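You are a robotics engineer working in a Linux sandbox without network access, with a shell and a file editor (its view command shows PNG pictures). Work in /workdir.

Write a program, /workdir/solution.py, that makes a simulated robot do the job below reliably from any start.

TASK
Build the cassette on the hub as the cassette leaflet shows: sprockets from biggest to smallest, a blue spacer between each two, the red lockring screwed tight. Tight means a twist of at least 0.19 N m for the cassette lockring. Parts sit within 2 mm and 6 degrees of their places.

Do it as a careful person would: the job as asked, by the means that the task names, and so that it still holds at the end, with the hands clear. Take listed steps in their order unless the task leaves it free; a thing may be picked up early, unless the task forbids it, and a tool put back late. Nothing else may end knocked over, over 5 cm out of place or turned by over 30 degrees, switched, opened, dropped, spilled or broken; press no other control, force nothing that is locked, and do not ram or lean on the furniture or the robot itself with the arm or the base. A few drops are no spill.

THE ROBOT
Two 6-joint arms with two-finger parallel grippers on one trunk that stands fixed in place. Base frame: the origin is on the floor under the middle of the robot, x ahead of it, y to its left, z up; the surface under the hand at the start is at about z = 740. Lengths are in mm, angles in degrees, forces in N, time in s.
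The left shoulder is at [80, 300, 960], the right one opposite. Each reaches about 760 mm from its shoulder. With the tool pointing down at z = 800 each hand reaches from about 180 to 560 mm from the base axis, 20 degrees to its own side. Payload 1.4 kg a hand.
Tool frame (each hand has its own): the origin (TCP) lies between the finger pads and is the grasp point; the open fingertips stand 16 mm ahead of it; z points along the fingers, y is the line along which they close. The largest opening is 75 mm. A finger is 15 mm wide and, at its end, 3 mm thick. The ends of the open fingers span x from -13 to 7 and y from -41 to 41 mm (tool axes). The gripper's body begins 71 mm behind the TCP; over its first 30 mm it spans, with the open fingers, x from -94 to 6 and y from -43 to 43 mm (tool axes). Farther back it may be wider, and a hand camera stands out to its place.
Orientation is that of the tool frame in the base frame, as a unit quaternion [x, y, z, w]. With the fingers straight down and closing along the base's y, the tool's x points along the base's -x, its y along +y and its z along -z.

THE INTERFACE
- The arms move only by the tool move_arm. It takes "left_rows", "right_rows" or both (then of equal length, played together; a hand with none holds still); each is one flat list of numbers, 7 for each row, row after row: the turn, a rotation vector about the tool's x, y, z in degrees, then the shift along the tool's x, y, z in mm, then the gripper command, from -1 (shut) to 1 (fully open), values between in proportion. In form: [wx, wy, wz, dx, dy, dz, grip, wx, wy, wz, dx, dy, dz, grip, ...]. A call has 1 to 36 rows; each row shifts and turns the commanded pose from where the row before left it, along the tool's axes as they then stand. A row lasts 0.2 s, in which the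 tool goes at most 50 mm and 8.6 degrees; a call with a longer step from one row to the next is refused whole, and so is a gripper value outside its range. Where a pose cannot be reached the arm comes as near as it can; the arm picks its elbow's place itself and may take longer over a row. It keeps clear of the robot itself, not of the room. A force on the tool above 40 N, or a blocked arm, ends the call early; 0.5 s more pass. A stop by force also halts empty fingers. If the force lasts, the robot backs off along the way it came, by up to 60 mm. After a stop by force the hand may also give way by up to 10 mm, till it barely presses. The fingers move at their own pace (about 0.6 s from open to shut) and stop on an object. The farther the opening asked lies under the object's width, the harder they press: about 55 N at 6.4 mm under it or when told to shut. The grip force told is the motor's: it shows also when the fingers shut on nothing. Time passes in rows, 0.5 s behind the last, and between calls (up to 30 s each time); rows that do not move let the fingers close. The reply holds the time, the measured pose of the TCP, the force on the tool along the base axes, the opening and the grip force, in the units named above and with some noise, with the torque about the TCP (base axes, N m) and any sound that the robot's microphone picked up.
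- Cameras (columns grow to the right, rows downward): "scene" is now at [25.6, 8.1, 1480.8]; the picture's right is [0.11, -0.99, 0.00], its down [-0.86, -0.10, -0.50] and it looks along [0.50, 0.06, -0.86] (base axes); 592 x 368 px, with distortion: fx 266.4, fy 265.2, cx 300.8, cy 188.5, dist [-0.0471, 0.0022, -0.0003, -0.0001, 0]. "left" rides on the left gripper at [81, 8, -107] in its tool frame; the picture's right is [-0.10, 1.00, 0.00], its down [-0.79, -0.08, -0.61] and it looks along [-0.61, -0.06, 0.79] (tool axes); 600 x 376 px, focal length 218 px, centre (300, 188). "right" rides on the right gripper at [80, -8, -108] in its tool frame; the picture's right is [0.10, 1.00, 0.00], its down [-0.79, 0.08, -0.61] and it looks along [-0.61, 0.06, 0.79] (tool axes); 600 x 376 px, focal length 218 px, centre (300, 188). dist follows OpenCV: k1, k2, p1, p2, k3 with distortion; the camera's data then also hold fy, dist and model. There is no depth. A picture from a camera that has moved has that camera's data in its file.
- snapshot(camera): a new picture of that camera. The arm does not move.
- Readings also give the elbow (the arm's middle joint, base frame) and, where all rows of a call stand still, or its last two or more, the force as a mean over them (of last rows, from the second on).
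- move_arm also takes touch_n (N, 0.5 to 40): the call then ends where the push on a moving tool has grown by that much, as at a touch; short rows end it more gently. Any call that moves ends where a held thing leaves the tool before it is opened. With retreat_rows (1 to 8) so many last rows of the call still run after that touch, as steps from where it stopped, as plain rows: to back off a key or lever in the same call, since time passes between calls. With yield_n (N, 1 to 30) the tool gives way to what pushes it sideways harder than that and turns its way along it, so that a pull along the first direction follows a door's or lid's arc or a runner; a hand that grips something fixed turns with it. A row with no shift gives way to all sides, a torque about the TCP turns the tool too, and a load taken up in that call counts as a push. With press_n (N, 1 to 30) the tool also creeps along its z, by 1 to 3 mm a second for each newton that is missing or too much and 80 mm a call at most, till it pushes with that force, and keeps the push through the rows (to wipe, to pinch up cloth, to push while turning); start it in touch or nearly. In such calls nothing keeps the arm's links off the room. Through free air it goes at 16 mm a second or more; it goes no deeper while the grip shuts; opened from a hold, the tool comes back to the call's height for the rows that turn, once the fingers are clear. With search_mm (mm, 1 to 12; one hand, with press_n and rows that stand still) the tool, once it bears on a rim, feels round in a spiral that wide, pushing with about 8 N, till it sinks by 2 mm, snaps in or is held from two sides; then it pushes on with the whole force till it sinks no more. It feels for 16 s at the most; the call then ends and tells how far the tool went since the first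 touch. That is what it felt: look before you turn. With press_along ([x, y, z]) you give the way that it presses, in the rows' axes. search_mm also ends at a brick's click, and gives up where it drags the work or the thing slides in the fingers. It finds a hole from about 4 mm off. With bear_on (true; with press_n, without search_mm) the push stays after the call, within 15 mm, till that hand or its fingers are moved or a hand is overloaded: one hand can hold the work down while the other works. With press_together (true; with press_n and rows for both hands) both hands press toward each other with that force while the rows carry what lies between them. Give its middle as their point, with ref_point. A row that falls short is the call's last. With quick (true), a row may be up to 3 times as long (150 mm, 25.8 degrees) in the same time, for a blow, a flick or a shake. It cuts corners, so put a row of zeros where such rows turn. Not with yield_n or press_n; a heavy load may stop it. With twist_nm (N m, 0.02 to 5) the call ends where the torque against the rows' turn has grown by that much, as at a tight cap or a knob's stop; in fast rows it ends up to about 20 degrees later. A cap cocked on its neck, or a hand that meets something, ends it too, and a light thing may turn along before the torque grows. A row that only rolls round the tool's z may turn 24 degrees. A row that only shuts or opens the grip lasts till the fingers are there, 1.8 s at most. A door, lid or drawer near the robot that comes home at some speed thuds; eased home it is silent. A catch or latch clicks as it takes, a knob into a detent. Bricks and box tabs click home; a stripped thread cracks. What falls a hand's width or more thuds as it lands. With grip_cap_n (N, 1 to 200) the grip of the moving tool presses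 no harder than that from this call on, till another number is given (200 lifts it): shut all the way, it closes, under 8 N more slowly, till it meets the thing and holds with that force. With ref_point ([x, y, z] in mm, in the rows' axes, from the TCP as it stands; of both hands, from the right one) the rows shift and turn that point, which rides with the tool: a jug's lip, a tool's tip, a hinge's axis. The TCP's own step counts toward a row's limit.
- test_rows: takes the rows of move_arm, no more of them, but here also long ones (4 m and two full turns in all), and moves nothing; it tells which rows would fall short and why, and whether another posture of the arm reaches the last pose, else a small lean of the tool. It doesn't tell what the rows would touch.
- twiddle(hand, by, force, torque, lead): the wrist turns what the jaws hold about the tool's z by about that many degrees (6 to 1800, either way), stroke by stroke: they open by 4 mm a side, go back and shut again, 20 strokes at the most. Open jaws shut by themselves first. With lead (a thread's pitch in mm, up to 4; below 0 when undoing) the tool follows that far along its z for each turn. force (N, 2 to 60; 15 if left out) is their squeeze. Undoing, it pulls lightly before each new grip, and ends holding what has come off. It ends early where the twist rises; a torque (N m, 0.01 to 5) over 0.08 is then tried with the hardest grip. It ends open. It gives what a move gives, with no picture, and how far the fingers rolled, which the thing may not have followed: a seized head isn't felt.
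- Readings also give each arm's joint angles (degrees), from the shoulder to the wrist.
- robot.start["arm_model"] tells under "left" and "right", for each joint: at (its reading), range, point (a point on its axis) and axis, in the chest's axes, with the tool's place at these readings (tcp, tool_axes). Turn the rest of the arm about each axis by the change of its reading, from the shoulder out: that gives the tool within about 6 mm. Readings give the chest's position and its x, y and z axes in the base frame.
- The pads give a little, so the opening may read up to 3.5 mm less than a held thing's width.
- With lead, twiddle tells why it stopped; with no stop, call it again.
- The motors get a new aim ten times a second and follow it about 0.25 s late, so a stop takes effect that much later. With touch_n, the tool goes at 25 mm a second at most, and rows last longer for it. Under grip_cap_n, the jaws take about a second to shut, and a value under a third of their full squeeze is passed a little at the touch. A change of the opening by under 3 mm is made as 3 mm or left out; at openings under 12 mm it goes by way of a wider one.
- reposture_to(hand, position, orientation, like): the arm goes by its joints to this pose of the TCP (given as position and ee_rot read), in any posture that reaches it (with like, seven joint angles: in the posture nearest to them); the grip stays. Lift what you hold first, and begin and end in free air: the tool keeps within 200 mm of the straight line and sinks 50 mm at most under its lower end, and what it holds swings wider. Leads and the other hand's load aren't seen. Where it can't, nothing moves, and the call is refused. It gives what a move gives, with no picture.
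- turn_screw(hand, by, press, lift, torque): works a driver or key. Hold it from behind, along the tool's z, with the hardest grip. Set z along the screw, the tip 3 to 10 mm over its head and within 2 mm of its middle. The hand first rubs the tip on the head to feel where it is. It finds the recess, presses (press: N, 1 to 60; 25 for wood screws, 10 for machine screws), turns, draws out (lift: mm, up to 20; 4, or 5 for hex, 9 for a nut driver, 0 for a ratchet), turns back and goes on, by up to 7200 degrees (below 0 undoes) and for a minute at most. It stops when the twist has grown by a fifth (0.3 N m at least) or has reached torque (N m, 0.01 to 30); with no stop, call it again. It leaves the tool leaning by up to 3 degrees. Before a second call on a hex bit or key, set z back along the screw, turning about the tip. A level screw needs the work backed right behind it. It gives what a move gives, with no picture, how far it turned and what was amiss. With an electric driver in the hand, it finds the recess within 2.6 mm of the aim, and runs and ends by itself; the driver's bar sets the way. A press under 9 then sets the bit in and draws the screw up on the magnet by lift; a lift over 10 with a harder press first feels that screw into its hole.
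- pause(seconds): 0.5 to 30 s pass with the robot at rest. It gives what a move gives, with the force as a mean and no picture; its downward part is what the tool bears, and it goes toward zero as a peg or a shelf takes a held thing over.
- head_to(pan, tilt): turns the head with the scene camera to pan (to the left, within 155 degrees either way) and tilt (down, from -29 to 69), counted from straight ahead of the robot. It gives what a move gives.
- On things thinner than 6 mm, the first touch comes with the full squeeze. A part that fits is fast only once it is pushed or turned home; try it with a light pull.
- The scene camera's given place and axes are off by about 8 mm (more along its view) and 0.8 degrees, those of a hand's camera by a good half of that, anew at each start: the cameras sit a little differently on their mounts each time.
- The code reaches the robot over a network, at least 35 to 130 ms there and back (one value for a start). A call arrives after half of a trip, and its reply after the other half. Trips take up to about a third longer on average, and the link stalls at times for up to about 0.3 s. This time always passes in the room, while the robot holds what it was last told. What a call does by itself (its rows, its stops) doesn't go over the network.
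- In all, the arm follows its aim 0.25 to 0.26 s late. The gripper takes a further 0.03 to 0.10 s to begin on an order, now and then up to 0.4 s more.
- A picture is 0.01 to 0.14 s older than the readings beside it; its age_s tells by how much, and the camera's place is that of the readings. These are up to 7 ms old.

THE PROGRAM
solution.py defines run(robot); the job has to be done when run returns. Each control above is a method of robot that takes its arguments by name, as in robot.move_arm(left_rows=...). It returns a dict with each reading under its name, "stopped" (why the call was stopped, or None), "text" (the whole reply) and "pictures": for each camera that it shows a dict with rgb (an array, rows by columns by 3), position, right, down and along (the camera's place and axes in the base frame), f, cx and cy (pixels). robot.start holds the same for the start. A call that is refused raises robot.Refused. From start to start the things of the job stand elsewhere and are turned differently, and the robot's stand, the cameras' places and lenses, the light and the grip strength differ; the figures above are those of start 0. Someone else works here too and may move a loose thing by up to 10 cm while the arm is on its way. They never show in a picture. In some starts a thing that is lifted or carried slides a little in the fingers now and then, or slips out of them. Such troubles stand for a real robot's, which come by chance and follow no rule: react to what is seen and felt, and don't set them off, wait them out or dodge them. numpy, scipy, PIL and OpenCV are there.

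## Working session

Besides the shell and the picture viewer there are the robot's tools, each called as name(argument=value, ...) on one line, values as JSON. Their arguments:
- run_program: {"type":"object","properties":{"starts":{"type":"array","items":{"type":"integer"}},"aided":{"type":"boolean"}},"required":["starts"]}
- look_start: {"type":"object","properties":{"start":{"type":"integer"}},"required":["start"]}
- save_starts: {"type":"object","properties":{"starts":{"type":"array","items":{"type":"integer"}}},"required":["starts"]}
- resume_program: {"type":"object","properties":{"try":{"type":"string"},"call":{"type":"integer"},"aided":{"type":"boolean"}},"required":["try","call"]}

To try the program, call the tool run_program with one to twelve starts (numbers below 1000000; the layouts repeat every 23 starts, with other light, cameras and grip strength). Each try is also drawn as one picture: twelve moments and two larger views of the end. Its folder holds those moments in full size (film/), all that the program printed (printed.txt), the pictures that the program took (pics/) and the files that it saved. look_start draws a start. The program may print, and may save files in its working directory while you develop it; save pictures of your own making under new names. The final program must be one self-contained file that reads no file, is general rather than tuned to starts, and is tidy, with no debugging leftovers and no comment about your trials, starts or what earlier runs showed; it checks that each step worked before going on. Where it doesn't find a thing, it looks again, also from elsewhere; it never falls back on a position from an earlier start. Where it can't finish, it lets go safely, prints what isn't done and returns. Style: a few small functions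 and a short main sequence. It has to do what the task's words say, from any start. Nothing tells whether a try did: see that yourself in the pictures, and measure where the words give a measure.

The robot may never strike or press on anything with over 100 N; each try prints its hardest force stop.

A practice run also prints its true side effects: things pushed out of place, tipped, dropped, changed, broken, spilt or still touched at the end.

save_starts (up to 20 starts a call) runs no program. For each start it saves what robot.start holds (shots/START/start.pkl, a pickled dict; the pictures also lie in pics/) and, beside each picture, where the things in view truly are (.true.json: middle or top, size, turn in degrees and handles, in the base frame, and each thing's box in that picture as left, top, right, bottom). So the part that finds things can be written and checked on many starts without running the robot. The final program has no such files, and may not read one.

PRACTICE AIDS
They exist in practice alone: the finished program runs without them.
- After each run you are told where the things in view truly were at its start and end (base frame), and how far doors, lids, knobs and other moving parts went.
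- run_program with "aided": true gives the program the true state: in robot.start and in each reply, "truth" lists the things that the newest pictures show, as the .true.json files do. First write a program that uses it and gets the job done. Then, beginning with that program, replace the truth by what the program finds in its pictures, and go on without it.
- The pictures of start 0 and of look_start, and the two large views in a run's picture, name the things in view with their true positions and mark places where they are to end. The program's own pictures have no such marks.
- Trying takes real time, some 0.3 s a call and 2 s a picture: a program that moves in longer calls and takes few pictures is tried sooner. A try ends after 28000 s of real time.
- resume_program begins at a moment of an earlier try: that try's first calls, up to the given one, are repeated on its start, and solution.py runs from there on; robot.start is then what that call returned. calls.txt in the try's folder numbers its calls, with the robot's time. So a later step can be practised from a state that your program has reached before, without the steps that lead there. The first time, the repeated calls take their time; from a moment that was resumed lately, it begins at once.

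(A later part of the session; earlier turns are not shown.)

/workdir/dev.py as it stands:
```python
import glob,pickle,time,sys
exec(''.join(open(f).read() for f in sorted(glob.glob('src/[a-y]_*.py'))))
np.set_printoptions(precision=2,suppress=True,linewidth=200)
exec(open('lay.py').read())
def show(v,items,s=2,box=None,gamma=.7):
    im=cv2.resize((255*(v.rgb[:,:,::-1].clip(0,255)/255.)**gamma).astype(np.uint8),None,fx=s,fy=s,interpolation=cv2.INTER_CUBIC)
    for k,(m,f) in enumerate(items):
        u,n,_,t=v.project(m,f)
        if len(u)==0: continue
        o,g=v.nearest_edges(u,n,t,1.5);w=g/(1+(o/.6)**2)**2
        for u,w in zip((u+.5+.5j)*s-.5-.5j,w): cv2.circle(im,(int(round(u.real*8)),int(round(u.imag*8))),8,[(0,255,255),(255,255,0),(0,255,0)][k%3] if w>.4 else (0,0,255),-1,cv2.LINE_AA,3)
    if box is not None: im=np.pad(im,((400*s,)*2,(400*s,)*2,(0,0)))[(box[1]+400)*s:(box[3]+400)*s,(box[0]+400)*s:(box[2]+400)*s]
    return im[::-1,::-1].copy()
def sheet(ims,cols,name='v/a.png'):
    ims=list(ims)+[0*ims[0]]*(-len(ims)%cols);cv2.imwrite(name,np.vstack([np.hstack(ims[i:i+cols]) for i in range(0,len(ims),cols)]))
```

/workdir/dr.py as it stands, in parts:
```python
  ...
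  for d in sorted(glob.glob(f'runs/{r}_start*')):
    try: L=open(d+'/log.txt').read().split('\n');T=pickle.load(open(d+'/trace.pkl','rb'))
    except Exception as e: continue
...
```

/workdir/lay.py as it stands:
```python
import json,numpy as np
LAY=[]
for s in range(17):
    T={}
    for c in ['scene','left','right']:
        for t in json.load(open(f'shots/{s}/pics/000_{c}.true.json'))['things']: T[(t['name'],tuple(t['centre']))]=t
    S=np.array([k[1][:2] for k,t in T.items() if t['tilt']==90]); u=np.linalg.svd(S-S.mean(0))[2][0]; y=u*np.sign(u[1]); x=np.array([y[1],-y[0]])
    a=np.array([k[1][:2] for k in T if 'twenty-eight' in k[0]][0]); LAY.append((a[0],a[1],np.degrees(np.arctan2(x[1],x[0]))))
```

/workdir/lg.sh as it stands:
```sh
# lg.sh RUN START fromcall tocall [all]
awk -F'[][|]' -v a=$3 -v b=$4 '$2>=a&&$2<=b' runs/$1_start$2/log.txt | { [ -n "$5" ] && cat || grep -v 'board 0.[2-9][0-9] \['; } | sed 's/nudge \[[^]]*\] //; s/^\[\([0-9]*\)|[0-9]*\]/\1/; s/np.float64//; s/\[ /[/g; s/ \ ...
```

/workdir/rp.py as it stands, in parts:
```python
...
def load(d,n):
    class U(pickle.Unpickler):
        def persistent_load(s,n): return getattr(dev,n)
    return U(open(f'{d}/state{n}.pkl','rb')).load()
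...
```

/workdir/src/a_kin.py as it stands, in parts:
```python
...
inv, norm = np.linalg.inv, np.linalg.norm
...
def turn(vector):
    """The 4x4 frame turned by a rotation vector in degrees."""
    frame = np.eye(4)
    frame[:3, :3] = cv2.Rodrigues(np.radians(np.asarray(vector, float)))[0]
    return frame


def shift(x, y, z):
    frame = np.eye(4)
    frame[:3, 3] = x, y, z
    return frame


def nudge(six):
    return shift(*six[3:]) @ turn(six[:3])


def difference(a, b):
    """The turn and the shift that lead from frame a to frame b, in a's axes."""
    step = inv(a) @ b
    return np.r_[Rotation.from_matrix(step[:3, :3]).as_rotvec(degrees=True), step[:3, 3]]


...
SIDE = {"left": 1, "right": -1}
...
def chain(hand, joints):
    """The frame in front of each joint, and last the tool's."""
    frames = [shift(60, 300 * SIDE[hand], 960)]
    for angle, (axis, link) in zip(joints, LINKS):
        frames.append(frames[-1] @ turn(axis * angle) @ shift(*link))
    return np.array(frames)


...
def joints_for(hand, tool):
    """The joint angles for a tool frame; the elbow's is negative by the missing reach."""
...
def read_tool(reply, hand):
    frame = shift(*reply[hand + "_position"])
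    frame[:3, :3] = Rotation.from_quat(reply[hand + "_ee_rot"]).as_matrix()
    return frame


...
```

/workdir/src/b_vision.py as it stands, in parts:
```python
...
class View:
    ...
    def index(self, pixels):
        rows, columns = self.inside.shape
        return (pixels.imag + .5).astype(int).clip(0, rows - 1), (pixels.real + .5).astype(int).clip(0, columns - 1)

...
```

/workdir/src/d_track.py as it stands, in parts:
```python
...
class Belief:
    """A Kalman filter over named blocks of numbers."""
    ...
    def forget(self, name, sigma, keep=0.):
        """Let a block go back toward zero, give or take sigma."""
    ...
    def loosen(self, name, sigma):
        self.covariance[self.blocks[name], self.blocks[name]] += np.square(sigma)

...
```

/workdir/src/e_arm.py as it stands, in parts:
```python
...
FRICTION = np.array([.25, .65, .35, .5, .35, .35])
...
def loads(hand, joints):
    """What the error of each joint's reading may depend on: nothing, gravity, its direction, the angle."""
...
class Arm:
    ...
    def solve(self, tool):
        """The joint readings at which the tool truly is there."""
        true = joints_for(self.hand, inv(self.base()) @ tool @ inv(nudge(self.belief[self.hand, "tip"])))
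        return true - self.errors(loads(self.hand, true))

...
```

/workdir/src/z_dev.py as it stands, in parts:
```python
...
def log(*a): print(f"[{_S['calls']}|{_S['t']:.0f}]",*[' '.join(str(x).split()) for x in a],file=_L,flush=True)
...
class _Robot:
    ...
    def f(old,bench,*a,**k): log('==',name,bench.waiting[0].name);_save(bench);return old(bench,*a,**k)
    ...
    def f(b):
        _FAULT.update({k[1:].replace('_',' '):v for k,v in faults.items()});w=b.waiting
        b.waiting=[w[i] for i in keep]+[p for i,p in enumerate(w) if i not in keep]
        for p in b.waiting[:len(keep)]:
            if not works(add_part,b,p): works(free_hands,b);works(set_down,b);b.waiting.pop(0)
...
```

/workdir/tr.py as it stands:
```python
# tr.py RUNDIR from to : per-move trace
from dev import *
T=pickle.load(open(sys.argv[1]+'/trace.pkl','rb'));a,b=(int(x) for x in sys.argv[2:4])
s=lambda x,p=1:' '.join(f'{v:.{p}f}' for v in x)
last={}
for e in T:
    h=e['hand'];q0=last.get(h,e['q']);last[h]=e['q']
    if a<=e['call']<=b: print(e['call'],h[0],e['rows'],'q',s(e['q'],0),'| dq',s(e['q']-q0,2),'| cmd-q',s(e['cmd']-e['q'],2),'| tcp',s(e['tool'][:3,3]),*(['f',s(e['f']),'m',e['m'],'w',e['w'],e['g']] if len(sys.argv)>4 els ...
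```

```bash
cd /workdir && cat > t12.py <<'E'
from dev import *
import glob
for d in sorted(glob.glob('runs/024_start*')):
    T=pickle.load(open(d+'/trace.pkl','rb'))+pickle.load(open(d.replace('024','022')+'/trace.pkl','rb'))
    for h in SIDE:
        E=[e for e in T if e['hand']==h];Q=np.array([e['q'] for e in E]);D=np.diff(Q,axis=0);C=np.array([e['cmd'] for e in E])[1:]-Q[1:]
        ok=np.array([e['rows']<5 and (e['g']<1) for e in E])[1:]&(abs(C).max(1)<3);G=np.array([loads(h,q)[1] for q in Q[1:]]);o=[]
        for j in range(6):
            m=ok&(abs(D[:,j])>.5)
            if m.sum()<12: continue
            s=np.sign(D[m,j]);g=G[m,j];A=np.c_[np.ones(m.sum()),s]
            x=np.linalg.lstsq(A,C[m,j],rcond=None)[0];r=C[m,j]-A@x
            o.append('%5.2f±%.2f(%.2f)'%(x[0],x[1],r.std()))
        print(d[14:].ljust(2),h[0],*o)
E
python3 t12.py
```

```text
0  l -0.10±0.24(0.15)  0.26±0.62(0.25) -0.50±0.27(0.56) -0.09±0.35(0.49)  0.15±0.28(0.29) -0.17±0.37(0.52)
0  r  0.35±0.72(0.40) -0.80±0.21(0.51)  0.38±0.15(0.59)  0.03±0.29(0.33)  0.29±0.17(0.46)
1  l -0.03±0.33(0.15) -0.30±0.81(0.26)  0.12±0.41(0.35)  0.21±0.48(0.50) -0.01±0.43(0.22) -0.04±0.29(0.25)
1  r  0.12±0.75(0.26) -0.35±0.44(0.36)  0.01±0.38(0.54)  0.44±-0.18(0.50)
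10 l -0.04±0.25(0.16) -0.14±0.78(0.34) -0.07±0.45(0.46)  0.11±0.32(0.39) -0.01±0.36(0.20)  0.02±0.12(0.18)
10 r  0.06±0.22(0.11) -0.25±0.70(0.28) -0.11±0.38(0.37)  0.29±0.36(0.53) -0.13±0.36(0.19)  0.17±0.02(0.51)
13 l -0.05±0.34(0.26)  0.31±0.65(0.34) -0.38±0.36(0.52) -0.35±0.22(0.53)  0.10±0.42(0.26) -0.11±0.22(0.53)
13 r -0.19±0.32(0.16) -0.24±0.82(0.25) -0.14±0.49(0.41)  0.22±0.48(0.66)  0.05±0.30(0.23)  0.04±0.01(0.63)
2  l -0.12±0.23(0.10) -0.06±0.81(0.26) -0.26±0.24(0.42)  0.12±0.33(0.40)  0.06±0.36(0.19)
2  r  0.04±0.31(0.18) -0.11±0.74(0.23)  0.02±0.48(0.32) -0.07±0.37(0.52)  0.06±0.32(0.30) -0.17±0.13(0.42)
3  l -0.23±-0.00(0.31) -0.18±0.63(0.33) -0.02±0.47(0.40)  0.18±0.32(0.70) -0.07±0.18(0.43) -0.29±-0.09(0.65)
3  r  0.00±0.23(0.11) -0.01±0.84(0.23) -0.25±0.50(0.36) -0.02±0.49(0.44) -0.08±0.33(0.20) -0.15±0.22(0.30)
4  l -0.09±0.24(0.19) -0.67±1.09(0.72) -0.22±0.37(0.40)  0.31±0.36(0.62) -0.11±0.36(0.25) -0.09±0.22(0.52)
4  r -0.10±0.25(0.08) -0.26±0.66(0.38) -0.05±0.29(0.75)  0.07±0.26(0.57)  0.14±0.37(0.28)  0.51±0.08(0.67)
5  l  0.02±0.14(0.13) -0.08±0.79(0.28) -0.16±0.47(0.53)  0.10±0.32(0.57) -0.02±0.25(0.22) -0.09±0.08(0.48)
5  r -0.15±0.26(0.18)  0.06±0.85(0.34) -0.39±0.36(0.72)  0.11±0.29(0.52)  0.16±0.40(0.28)  0.09±0.28(0.30)
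6  l -0.04±0.78(0.23) -0.21±0.42(0.17) -0.02±0.67(0.40)  0.01±0.20(0.24)
6  r  0.00±0.27(0.09) -0.18±0.69(0.24) -0.14±0.44(0.33)  0.26±0.31(0.62) -0.15±0.27(0.19) -0.16±0.21(0.54)
7  l -0.09±0.26(0.16)  0.00±0.81(0.35) -0.31±0.61(0.49)  0.13±0.33(0.54)  0.02±0.23(0.29) -0.00±0.20(0.35)
7  r -0.04±0.19(0.11) -0.35±0.84(0.22)  0.36±0.47(0.46) -0.09±0.49(0.54) -0.14±0.28(0.21)  0.00±-0.07(0.31)
8  l -0.07±0.32(0.16)  0.02±0.83(0.41) -0.46±0.44(0.58)  0.29±0.37(0.59)  0.10±0.30(0.26)
8  r  0.25±0.15(0.15) -0.61±0.83(0.29)  0.26±0.33(0.25)  0.21±0.37(0.49) -0.29±0.32(0.27)  0.15±0.07(0.26)
9  l -0.17±0.82(0.37)  0.37±0.36(0.90) -0.15±0.22(0.62)  0.08±0.24(0.16) -0.19±0.13(0.44)
9  r -0.46±0.89(0.17)  0.21±0.58(0.32) -0.13±0.47(0.45)
```

```bash
cd /workdir && cat > t12.py <<'E'
from dev import *
import glob
for s,h in (5,'right'),(4,'right'),(8,'left'),(13,'left'),(0,'right'):
    d=f'runs/024_start{s}'
    T=pickle.load(open(d+'/trace.pkl','rb'))+pickle.load(open(d.replace('024','022')+'/trace.pkl','rb'))
    E=[e for e in T if e['hand']==h];Q=np.array([e['q'] for e in E]);D=np.diff(Q,axis=0);C=np.array([e['cmd'] for e in E])[1:]-Q[1:];Q=Q[1:]
    ok=np.array([e['rows']<5 for e in E])[1:]&(abs(C).max(1)<4);print(s,h)
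    for lo,hi in (15,40),(40,55),(55,80),(80,105),(105,150):
      m0=ok&(Q[:,2]>lo)&(Q[:,2]<hi)&(abs(Q[:,4])<50);o=[]
      for j in 1,2,3:
        for sg in 1,-1:
            m=m0&(D[:,j]*sg>.3);o.append('%5.2f/%.2f'%(np.median(C[m,j]),C[m,j].std()) if m.sum()>3 else '     -    ')
        o.append('|')
      print(lo,m0.sum(),*o)
e=[e for e in pickle.load(open('runs/024_start5/trace.pkl','rb')) if 852<=e['call']<=860]
for x in e: print(x['q'],x['raw'])
E
python3 t12.py
```

```text
5 right
15 17  2.01/0.93      -     | -3.29/0.95 -3.52/1.74 |  2.27/0.34      -     |
40 245  1.90/0.75 -0.77/0.84 | -0.42/1.13 -1.72/1.19 |  0.82/0.89  0.19/0.68 |
55 49  1.51/0.63      -     | -0.73/1.04 -2.73/1.45 |  2.25/1.17 -0.19/0.79 |
80 84  0.80/0.40      -     |  0.33/0.62 -1.24/0.74 |  0.90/0.40  0.04/0.49 |
105 79  0.96/0.51 -0.69/0.38 | -0.00/0.56 -0.60/0.23 |  0.11/0.48 -0.56/1.03 |
4 right
15 21  0.79/0.44      -     | -1.11/0.82 -1.51/1.18 |      -      0.75/0.64 |
40 154  0.59/0.33 -0.93/0.47 |  0.68/0.77 -0.38/1.14 |  0.22/0.55 -0.07/0.36 |
55 28      -          -     |  0.80/0.52      -     |  0.36/0.52 -0.15/0.41 |
80 33  0.34/0.19      -     |  0.65/0.34      -     |      -     -0.15/0.27 |
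105 37  0.47/0.23      -     |  0.01/0.40      -     |  0.57/0.20  0.02/0.37 |
8 left
15 0      -          -     |      -          -     |      -          -     |
40 33  1.28/0.44      -     |  0.01/0.35 -1.74/0.74 |  0.88/0.70 -0.17/1.07 |
55 10      -     -0.87/0.14 |      -     -1.01/0.38 |  0.54/0.31      -     |
80 12      -          -     |      -          -     |      -          -     |
105 21  0.67/0.21      -     |      -     -0.52/0.12 |  0.66/0.38 -0.53/0.33 |
13 left
15 3      -          -     |      -          -     |      -          -     |
40 15  0.83/0.29      -     |  0.13/0.46 -0.23/0.47 |      -     -0.28/0.35 |
55 183  1.32/0.25 -0.46/0.27 | -0.27/0.45 -1.31/0.34 |  0.42/0.46 -0.52/0.34 |
80 73  1.16/0.26 -0.33/0.43 | -0.32/0.28 -1.02/0.38 |  0.14/0.48 -0.73/0.37 |
105 27  0.96/0.25      -     |      -     -0.44/0.35 |  0.14/0.28 -0.83/1.11 |
0 right
15 0      -          -     |      -          -     |      -          -     |
40 34  1.79/0.22      -     | -0.77/0.63 -2.48/0.22 |  1.29/0.33  0.34/0.39 |
55 164  1.71/0.34 -0.28/0.60 | -1.38/0.85 -2.33/0.66 |  1.20/0.59  0.38/0.44 |
80 56  1.27/0.32      -     | -0.95/0.63      -     |  0.71/0.31  0.33/0.36 |
105 38  0.85/0.19      -     | -0.21/0.12 -0.99/0.29 |  0.86/0.45  0.12/0.45 |
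[39.2  43.41 48.73 65.05  1.55  2.65] [39.3, 43.4, 0.0, 62.4, 51.4, 88.6, 2.7]
[39.24 43.41 48.93 64.93  1.34  2.53] [39.2, 43.5, 0.0, 62.5, 51.4, 88.7, 2.6]
[39.19 43.6  48.57 65.26  1.53  2.63] [39.2, 43.5, 0.0, 62.5, 51.4, 88.4, 2.6]
[39.17 43.52 48.58 65.28  1.39  2.58] [39.2, 43.4, 0.0, 62.5, 51.4, 88.5, 2.5]
[38.45 43.85 47.02 67.1   2.64  2.5 ] [38.5, 43.8, 0.0, 60.8, 53.3, 87.4, 2.5]
[38.78 44.39 46.91 67.11  2.74  2.51] [38.8, 44.4, 0.0, 60.5, 53.5, 87.3, 2.5]
[38.76 44.63 46.15 67.82  2.58  2.45] [38.7, 44.6, 0.0, 59.9, 54.1, 87.4, 2.5]
[38.7  44.78 45.77 67.49  2.71  2.65] [38.7, 44.6, 0.0, 59.9, 53.4, 87.2, 2.6]
```

```bash
cd /workdir && cat > t12.py <<'E'
from dev import *
import glob
np.set_printoptions(precision=1)
for d in sorted(glob.glob('runs/022_start*')):
  T=pickle.load(open(d+'/trace.pkl','rb'));S=pickle.load(open(f'shots/{d[14:]}/start.pkl','rb'))
  for h in SIDE:
    E=[e for e in T if e['hand']==h];n=next((i for i,e in enumerate(E) if 'stopped' in e['text'] or 'out of reach' in e['text']),len(E));E=E[:n]
    M=read_tool(S,h);A=[];B=[];K=[]
    for p,e in zip(E,E[1:]):
        dq=e['q']-p['q'];c=e['cmd']-e['q']
        if e['rows']>5 or abs(c).max()>4 or abs(e['q'][4])>60: continue
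        C=chain(h,e['cmd'])[-1];J=np.array([joints_for(h,M@nudge(s)@inv(M)@C)-joints_for(h,C) for s in np.eye(6)*.01]).T*100;G=loads(h,e['q'])[1]
        for j in range(6):
            if abs(dq[j])>.3: A.append(np.r_[-J[j],np.eye(6)[j]*np.sign(dq[j]),(np.eye(6)[j]*G[j])[1:4]]);B.append(c[j]);K.append(j)
    A,B,K=map(np.array,(A,B,K));w=np.ones(len(B))
    for _ in range(8):
        x=np.linalg.solve((A.T*w)@A+.04*np.diag(1/np.r_[1,1,1,5,5,5,[.5]*6,[.5]*3]**2),(A.T*w)@B);r=B-A@x;w=1/(1+(r/.3)**2)
    print(d[14:].ljust(2),h[0],x[:6],'down',difference(M,shift(*M[:3,3])@turn(Y*180))[:3],'f',*['%.2f'%v for v in x[6:12]],'g',*['%.2f'%v for v in x[12:]],'res',*['%.2f'%np.median(abs(r[K==j])) for j in range(6)])
E
python3 t12.py 2>&1 | grep -v Warn | sed 's/  */ /g'
```

```text
0 l [ 0.1 0. -0.1 2.1 2.5 0.1] down [ 0.2 0.9 -0.1] f 0.01 0.84 0.41 0.50 0.35 0.51 g 0.00 0.16 -0.44 res 0.08 0.21 0.27 0.36 0.16 0.18
0 r [-0. -0.1 0. 3.1 -1. 1.4] down [-0.9 -0.2 -0.3] f 0.14 0.76 0.48 0.39 0.25 0.23 g 0.08 -0.29 -0.18 res 0.11 0.23 0.36 0.27 0.15 0.08
1 l [ 0.1 0.4 -0.1 -0.1 -0.1 1.1] down [-0.3 0.1 -0.2] f 0.13 0.74 0.35 0.34 0.16 0.33 g 0.16 -0.11 0.14 res 0.07 0.13 0.04 0.15 0.11 0.08
1 r [-0.1 -0.2 0.1 0.5 -1.1 -0.8] down [-0.8 -0.3 -0.1] f 0.12 0.76 0.39 0.32 0.32 0.14 g -0.24 -0.22 0.34 res 0.06 0.11 0.23 0.22 0.19 0.11
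10 l [-0.1 -0. -0. -1.6 -1.3 -0.1] down [-0.5 -0.3 -0.1] f 0.21 0.53 0.65 0.35 0.35 0.20 g 0.11 -0.22 0.33 res 0.05 0.22 0.21 0.30 0.21 0.11
10 r [ 0. 0.2 -0.1 0.6 -0.8 3. ] down [-0.9 -0.1 -0.2] f 0.10 0.78 0.36 0.26 0.31 0.21 g 0.20 0.10 -0.34 res 0.10 0.22 0.30 0.24 0.13 0.12
13 l [-0.1 0.3 -0.3 2.6 2.3 -0.7] down [-0.5 0.1 0.2] f 0.10 0.82 0.40 0.42 0.50 0.52 g -0.05 -0.06 -0.37 res 0.09 0.20 0.20 0.28 0.21 0.23
Traceback (most recent call last):
 File "/workdir/t12.py", line 17, in <module>
 x=np.linalg.solve((A.T*w)@A+.04*np.diag(1/np.r_[1,1,1,5,5,5,[.5]*6,[.5]*3]**2),(A.T*w)@B);r=B-A@x;w=1/(1+(r/.3)**2)
ValueError: solve: Input operand 1 does not have enough dimensions (has 0, gufunc core with signature (m,m),(m,n)->(m,n) requires 2)
```

```bash
cd /workdir && cat > t12.py <<'E'
from dev import *
import glob
np.set_printoptions(precision=1)
for d,h in ('runs/024_start5','right'),('runs/022_start0','right'):
    T=pickle.load(open(d+'/trace.pkl','rb'));E=[e for e in T if e['hand']==h];print(d,[e['call'] for e in E if 'stopped' in e['text'] or 'out of reach' in e['text']])
    R=[]
    for p,e in zip(E,E[1:]):
        dq=e['q']-p['q']
        if abs(e['q'][2]-97)<4 and abs(e['q'][1]-2)<5 and e['rows']>8: print(e['call'],'dq',dq.round(),'c-q',e['cmd']-e['q'],(chain(h,e['cmd'])[-1]-chain(h,e['q'])[-1])[:3,3])
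E
python3 t12.py 2>&1 | sed 's/  */ /g' | head -50; sed -n '852,856p' runs/024_start5/calls.txt | cut -c1-300
```

```text
runs/024_start5 []
14 dq [-29. -11. -12. 28. 14. -30.] c-q [-0.1 -0.5 -0.6 0.3 0.3 -0.4] [ 1.5 -0.6 4.9]
41 dq [23. 1. -3. 2. 0. 1.] c-q [ 0.4 0.6 -0.8 0.4 -0.1 -0.2] [2.2 1.8 0.9]
47 dq [-24. -10. -14. 31. 11. -26.] c-q [-0.2 -0.5 -0.6 0.4 0.4 -0.5] [ 1.3 -1. 5.2]
127 dq [-58. -48. 64. -13. -2. 2.] c-q [-0.4 0.6 -0.6 0.1 0.3 -0.2] [ 1.5 -1.8 -0.4]
216 dq [ -20. -31. -35. 120. 27. -107.] c-q [-0.5 0.7 -0.9 0.2 0.4 -0.7] [ 2.6 -3. 1. ]
223 dq [23. 1. -4. 2. 0. 0.] c-q [ 0.1 0.8 -0.7 0.2 0.4 -0.6] [ 2.4 1.1 -0.7]
232 dq [-13. -49. 64. -25. -1. 18.] c-q [-0.4 -0. 0.1 -0.4 0.1 0.6] [ 0.4 -1.6 -0.2]
238 dq [-55. -45. 68. -29. -4. 18.] c-q [-0.3 0.1 0.2 -0.5 0.3 0.2] [ 1.2 -1. -1.1]
244 dq [-41. -49. 67. -29. -1. 18.] c-q [-0.4 -0.2 0.4 -0.7 0.4 0.2] [ 0.5 -1.2 -1. ]
250 dq [-13. -38. 50. -27. 1. 18.] c-q [-0.3 0. 0. -0.4 0.3 0.4] [ 1.2 -0.8 -0. ]
258 dq [-59. -13. 12. -15. 0. 18.] c-q [-0.4 0.8 -0.5 -1. 0.1 0.4] [ 5.5 -3.4 -1. ]
343 dq [-58. -45. 60. -9. 2. -9.] c-q [-0.3 1. -0.6 -0.1 0.3 -0.2] [ 2.8 -1.6 -2. ]
350 dq [23. 1. -3. 2. 0. 1.] c-q [ 0.1 0.9 -0.8 -0.1 0.3 -0.3] [ 3.7 1.5 -0.6]
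361 dq [-39. -55. 65. -12. -5. 18.] c-q [-0.4 -0.3 0.4 -0. 0.2 -0.2] [-2.3 -0.9 -0.5]
371 dq [-39. -54. 65. -11. -6. 19.] c-q [-0.3 -0.4 0.7 -0.3 0. -0.1] [-2.4 -0.9 -1.4]
381 dq [-39. -54. 63. -11. -5. 18.] c-q [-0.3 -0.2 0.3 0.1 0.1 -0.2] [-2. -1.1 -0.2]
387 dq [-13. -38. 49. -26. 1. 18.] c-q [-0.5 -0.5 0.7 -0.9 0.7 0.5] [ 0.1 -0.5 -0.8]
397 dq [-39. -53. 64. -11. -6. 18.] c-q [-0.2 -0.3 0.6 -0.1 0.1 -0.2] [-2.6 -0.3 -1.3]
421 dq [-39. -40. -24. 123. -14. 74.] c-q [-0.4 1. -0.8 0.1 0.1 0.3] [ 2.5 -2.4 -1.1]
428 dq [23. 2. -4. 3. 1. 1.] c-q [-0.2 0.7 -0.4 -0.1 0.6 -0.4] [ 2.5 0.7 -1.2]
439 dq [-39. -53. 61. -9. -6. 19.] c-q [-0.4 -0.4 0.5 -0.1 0.3 -0.4] [-2.3 -0.9 -0.7]
449 dq [-39. -54. 63. -10. -6. 19.] c-q [-0.3 0. 0. 0. 0.2 -0.3] [-0.8 -1.3 -0.4]
457 dq [-39. -54. 63. -10. -6. 18.] c-q [-0.3 -0.1 0.1 0. 0.4 -0.1] [-0.9 -0.4 -0.1]
465 dq [-14. -38. 49. -26. 1. 18.] c-q [-0.3 -0.1 0.2 -0.5 0.4 0.6] [ 1.4 -0.4 0. ]
473 dq [-39. -53. 63. -10. -6. 18.] c-q [-0.3 -0.6 0.7 -0.3 0.2 -0.3] [-2.1 -0.7 -0.3]
488 dq [23. 1. -2. 2. 0. 1.] c-q [-0.1 0.9 -1. 0.2 0.4 -0.4] [3.8 0.8 0.1]
499 dq [-39. -55. 64. -10. -6. 18.] c-q [-0.3 -0.2 0.2 -0.1 0.2 -0.3] [-0.5 -1. 0.1]
509 dq [-39. -53. 63. -10. -6. 18.] c-q [-0.5 -0.3 0.6 -0.1 0.3 -0.4] [-2.8 -1.1 -1.5]
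519 dq [-39. -54. 62. -10. -6. 18.] c-q [-0.4 -0.2 0.6 -0.3 0.1 -0.4] [-2.2 -1.4 -1.7]
527 dq [-14. -38. 49. -26. 1. 18.] c-q [-0.4 0. 0.2 -0.5 0.5 0.4] [ 1.2 -0.8 -0.6]
535 dq [-39. -54. 63. -10. -6. 18.] c-q [-0.4 -0. 0. 0. 0.3 -0.3] [-0.7 -1.5 -0.1]
574 dq [23. 1. -3. 2. 0. 1.] c-q [ 0. 1. -1.1 0.3 0.4 -0.4] [4. 1.5 0.5]
585 dq [-39. -54. 62. -9. -6. 18.] c-q [-0.2 -0.2 0. -0.1 0.1 -0.2] [ 0.2 -0.9 1. ]
593 dq [-40. -54. 63. -10. -6. 18.] c-q [-0.1 -0. 0.1 -0.1 0. -0. ] [-0.3 -0.3 -0.3]
601 dq [-40. -53. 62. -10. -5. 18.] c-q [-0.3 -0.1 0.1 -0. 0.2 -0.2] [-0.7 -1.1 0.3]
609 dq [-14. -38. 49. -26. 1. 18.] c-q [-0.4 0.1 -0.2 -0.3 0.3 0.6] [ 1.8 -1.3 0.6]
617 dq [-39. -54. 63. -10. -6. 18.] c-q [-0.3 0.2 -0.2 0.3 0.1 -0.2] [-0.8 -1.1 -0.3]
642 dq [-42. -40. -23. 120. -9. 83.] c-q [-0.4 1. -0.7 -0.1 0.4 0.5] [ 2.9 -1.5 -1.4]
649 dq [23. 1. -3. 2. 0. 1.] c-q [ 0.2 1.1 -0.8 -0.1 0.3 -0.2] [ 4. 2. -1.]
660 dq [-39. -54. 62. -10. -5. 18.] c-q [-0.4 0. 0.2 -0.2 0. -0.1] [-1.1 -1.7 -1.2]
670 dq [-40. -53. 61. -9. -6. 18.] c-q [-0. -0. 0.3 -0.1 -0.1 0. ] [-1. -0.1 -1.1]
678 dq [-39. -53. 61. -10. -6. 18.] c-q [-0.3 -0.2 0.3 -0.3 0.1 -0.1] [-0.9 -1. -0.7]
686 dq [-14. -38. 48. -25. 1. 18.] c-q [-0.1 -0. 0.1 -0.6 0.3 0.7] [ 1.9 0.6 -0.4]
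694 dq [-40. -53. 62. -9. -6. 18.] c-q [-0. -0.1 -0. 0. -0.1 0. ] [-0.1 -0.3 0.4]
709 dq [23. 1. -3. 2. -0. 1.] c-q [ 0.2 1.3 -1.1 -0.1 0. -0. ] [ 5.6 1.3 -0.9]
720 dq [-39. -54. 62. -10. -6. 18.] c-q [-0.3 0.1 0. 0. 0.1 -0.1] [-0.7 -1. -0.5]
730 dq [-40. -53. 62. -10. -6. 18.] c-q [-0.1 0.1 -0.2 0.2 -0.1 0.2] [-0.3 -0.4 0.2]
740 dq [-40. -53. 61. -10. -6. 18.] c-q [-0.2 -0.1 0. 0.1 -0.1 -0.2] [-1. -1.2 0.3]
748 dq [-14. -38. 49. -26. 1. 18.] c-q [-0.2 0.2 -0.2 -0.3 0.3 0.6] [ 2.2 -0.6 0.1]
852 2755.3 s move_arm
853 2756.1 s move_arm
854 2756.8 s move_arm
855 2757.6 s move_arm
856 2757.6 s snapshot
```

```bash
cd /workdir && cat > t12.py <<'E'
from dev import *
import glob,os
if not os.path.exists('v/lead.pkl'):
  D=[]
  for d in sorted(glob.glob('runs/02[24]_start*')):
    T=pickle.load(open(d+'/trace.pkl','rb'));L=open(d+'/log.txt').read().split('\n');free=set()
    for l in L:
        if ' settle ' in l: c=int(l[1:l.index('|')]);free|=set(range(c-int(l.split()[3])+1,c+1))
        if ' travel ' in l and 'rise' in l: free.add(int(l[1:l.index('|')])+1)
    for h in SIDE:
        E=[e for e in T if e['hand']==h];S=[]
        for p,e in zip(E,E[1:]):
            C=chain(h,e['q'])[-1];M=shift(400,200*SIDE[h],900);J=np.array([joints_for(h,M@nudge(s)@inv(M)@C)-joints_for(h,C) for s in np.eye(6)*.01]).T*100
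            S.append(dict(q=e['q'],dq=e['q']-p['q'],c=e['cmd']-e['q'],J=J,G=loads(h,e['q'])[1],rows=e['rows'],free=e['call'] in free and (e['g']<1 or e['w']>41 and e['w']<43) and e['q'][2]>35,stop='stopped' in e['text'] or 'out of reach' in e['text']))
        D.append(S)
  pickle.dump(D,open('v/lead.pkl','wb'))
D=pickle.load(open('v/lead.pkl','rb'))
def rep(name,R):
    R=np.array(R);print(name.ljust(40),*['%.2f/%.2f'%(np.nanmedian(abs(R[:,j])),np.nanpercentile(abs(R[:,j]),90)) for j in range(6)])
R=[]
for S in D:
    lead=np.array([FRICTION,-FRICTION])
    for e in S:
        if not e['free']: continue
        w=np.sign(e['dq'])*(abs(e['dq'])>.15);r=e['c']-np.where(w>0,*lead)
        if e['rows']<3 and abs(e['q'][4])<60: R.append(np.where(w,r,np.nan))
        lead=(lead+[w==1,w==-1]*r.clip(-.4,.4)*.4).clip([FRICTION-.5,-FRICTION-.5],[FRICTION+.5,.5-FRICTION])
rep('old',R)
def kf(qt=.15,qr=.01,sb=.25,R1=.25,R2=.5,scale=30,keep=.97,sg=.0,long=1,sr=.2,sf=.1,F=FRICTION):
  R=[]
  for S in D:
    b=Belief();b.forget('o',[sr]*3+[2]*3);b.forget('f',[sf]*6);b.forget('b',[sb]*6);b.forget('g',np.array([0,1,1,1,0,0])*sg)
    for e in S:
        b.loosen('o',[qr]*3+[qt]*3);b.forget('b',[sb]*6,keep*np.exp(-abs(e['dq']).max()/scale))
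        if e['stop']: b.forget('o',[sr]*3+[2]*3)
        if not e['free']: continue
        w=np.sign(e['dq'])*(abs(e['dq'])>.15);k=w*(long if e['rows']>4 else 1);H=np.c_[e['J'],np.diag(k),np.eye(6),np.diag(e['G'])];r=e['c']-k*F-H@b.mean
        if e['rows']<3 and abs(e['q'][4])<60: R.append(np.where(w,r,np.nan))
        m=w!=0;H=H[m];K=b.covariance@H.T@inv(H@b.covariance@H.T+np.eye(m.sum())*(R1 if e['rows']<5 else R2)**2);b.mean+=K@r[m].clip(-.8,.8);b.covariance-=K@H@b.covariance
  return R
for k in [{},dict(qt=.4),dict(qr=0,sr=0),dict(sb=.4),dict(sb=.12),dict(sg=.3),dict(long=.5),dict(R2=1),dict(sf=0),dict(sf=.2),dict(qr=.05)]: rep(str(k),kf(**k))
E
python3 t12.py
```

```text
old                                      0.09/0.28 0.21/0.82 0.32/1.43 0.25/0.77 0.14/0.38 0.12/0.37
{}                                       0.11/0.26 0.18/0.58 0.23/0.72 0.24/0.64 0.14/0.36 0.11/0.31
{'qt': 0.4}                              0.11/0.26 0.19/0.60 0.24/0.74 0.25/0.65 0.14/0.36 0.11/0.31
{'qr': 0, 'sr': 0}                       0.11/0.26 0.18/0.61 0.23/0.72 0.24/0.65 0.14/0.38 0.12/0.31
{'sb': 0.4}                              0.11/0.26 0.19/0.59 0.23/0.71 0.25/0.65 0.15/0.37 0.11/0.32
{'sb': 0.12}                             0.10/0.26 0.18/0.58 0.23/0.72 0.24/0.63 0.13/0.35 0.11/0.31
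{'sg': 0.3}                              0.10/0.25 0.18/0.58 0.23/0.72 0.24/0.65 0.14/0.36 0.11/0.31
{'long': 0.5}                            0.11/0.27 0.19/0.57 0.23/0.73 0.25/0.66 0.15/0.37 0.12/0.32
{'R2': 1}                                0.10/0.26 0.17/0.58 0.23/0.72 0.24/0.65 0.14/0.36 0.11/0.31
{'sf': 0}                                0.16/0.33 0.18/0.57 0.23/0.74 0.33/0.79 0.17/0.42 0.16/0.37
{'sf': 0.2}                              0.10/0.25 0.18/0.59 0.23/0.71 0.24/0.64 0.14/0.36 0.11/0.32
{'qr': 0.05}                             0.10/0.26 0.19/0.59 0.23/0.72 0.25/0.65 0.15/0.37 0.12/0.32
```

```bash
cd /workdir; n=$(grep -m1 'missed its rim' runs/024_start8/log.txt | sed 's/\[\([0-9]*\).*/\1/'); sh lg.sh 024 8 $((n-20)) $((n+3)) | grep -v 'travel' | cut -c1-135; echo;  n=$(grep -m1 'held up' runs/024_start4/log.txt | sed 's/\[\([0-9]*\).*/\1/'); sh lg.sh 024 4 $((n-10)) $((n)) | cut -c1-135; python3 tr.py runs/024_start4 $((n-8)) $n f | cut -c1-160
```

```text
399 sighting 0.31 [-129.7 -105. 865.6] [0.4 0.]
402 sighting 0.33 [-68.2 15.1 750.] [6.6 24.8]
405 sighting 0.36 [-130.8 -114.9 849.1] [4.1 0.4]
408 FOUND 0.56 [-129.7 -112.3 849.5] [2.1 -2.8]
408 == pinch 23-tooth sprocket
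408 plan right [15.4 64.6 88.5 -63.1 78.1 88.2]
414 settle r 2 [1.6 -0.2 1.3]
416 settle r 1 [1. 0.1 -0.8]
418 grip (0,) -> 4.6 51.2 q [15. 65. 87. -65. 79. 90.]
418 TROUBLE 23-tooth sprocket [('fit_part', 1225), ('pinch', 973)] Trouble('the fingers missed its rim')
418 == regroup 23-tooth sprocket
420 grip (18.6,) -> 18.6 0.0 q [15. 65. 87. -64. 79. 90.]

499 part 0.55 ONHUB [-0.2 -0.5 865.3] tilt [0.5 1.1] phase -19.7
499 TRUE ([428.0, -12.0, 866.0], -42.0, 0)
499 SEATED 0.37
499 == add_part 19-tooth sprocket
499 plan left [-31.5 -10.] depth 14.1 [-4.9 50.3 117. -58.9 -25.9 101.7]
499 travel r rise 0 19
500 travel l rise 0 24
502 part 0.50 at [-0.1 125.4 792.3] tilt [-57.3 0.] phase 0.1
502 TRUE ([562.0, 224.0, 793.0], -92.0, 90)
506 settle l 4 [-2.5 0.5 -7.8]
507 part 0.51 at [0.6 125.7 792.3] tilt [-57.3 -0.1] phase -13.5
507 TRUE ([563.0, 224.0, 793.0], -108.0, 88)
508 TROUBLE 19-tooth sprocket [('fit_part', 1221), ('take', 903), ('settle', 529)] Trouble('the left hand is held up')
508 == regroup 19-tooth sprocket
500 r 19 q -19 -1 101 65 2 -2 | dq -56.40 -42.98 56.70 -13.89 1.06 -2.99 | cmd-q -0.19 -0.40 -0.86 0.96 0.36 -0.36 | tcp -213.2 -492.9 939.1 f 0.4 0.9 -0.5 m [-
501 l 24 q -5 46 125 -62 -26 102 | dq -15.75 46.88 23.29 -128.92 -27.67 107.65 | cmd-q -0.03 -1.05 -0.35 0.20 -0.81 0.19 | tcp -30.6 129.2 830.6 f -3.0 -0.6 4.8
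503 l 2 q -5 51 121 -63 -26 102 | dq -0.03 4.43 -3.61 -0.87 -0.36 -0.31 | cmd-q -0.33 -0.84 -0.39 0.22 -0.77 -0.35 | tcp -21.1 125.8 815.0 f -2.0 -0.5 1.2 m [0.
504 l 1 q -5 51 121 -63 -26 102 | dq 0.05 -0.09 0.09 0.05 -0.18 0.06 | cmd-q -0.36 -2.06 0.35 0.96 -0.29 0.05 | tcp -21.4 125.8 815.2 f 3.0 -2.4 -6.7 m [-0.01, 
505 l 1 q -5 51 121 -63 -26 102 | dq -0.13 0.06 0.04 0.43 0.11 0.01 | cmd-q -0.42 -2.12 0.39 0.61 0.00 -0.18 | tcp -22.3 125.5 812.8 f 1.5 0.1 -3.9 m [-0.02, -0
506 l 2 q -5 51 122 -63 -26 102 | dq -0.05 0.00 0.25 -0.38 0.19 0.04 | cmd-q -0.24 -2.12 0.22 0.13 -0.24 -0.26 | tcp -23.1 125.8 813.2 f 0.8 -1.4 -4.3 m [0.01, 
508 l 3 q -4 50 119 -54 -28 102 | dq 0.80 -0.39 -2.33 9.19 -2.57 0.24 | cmd-q -0.45 -2.34 -3.15 -1.20 1.67 -0.72 | tcp -22.1 126.0 791.5 f -11.8 1.0 -1.8 m [0.0
```

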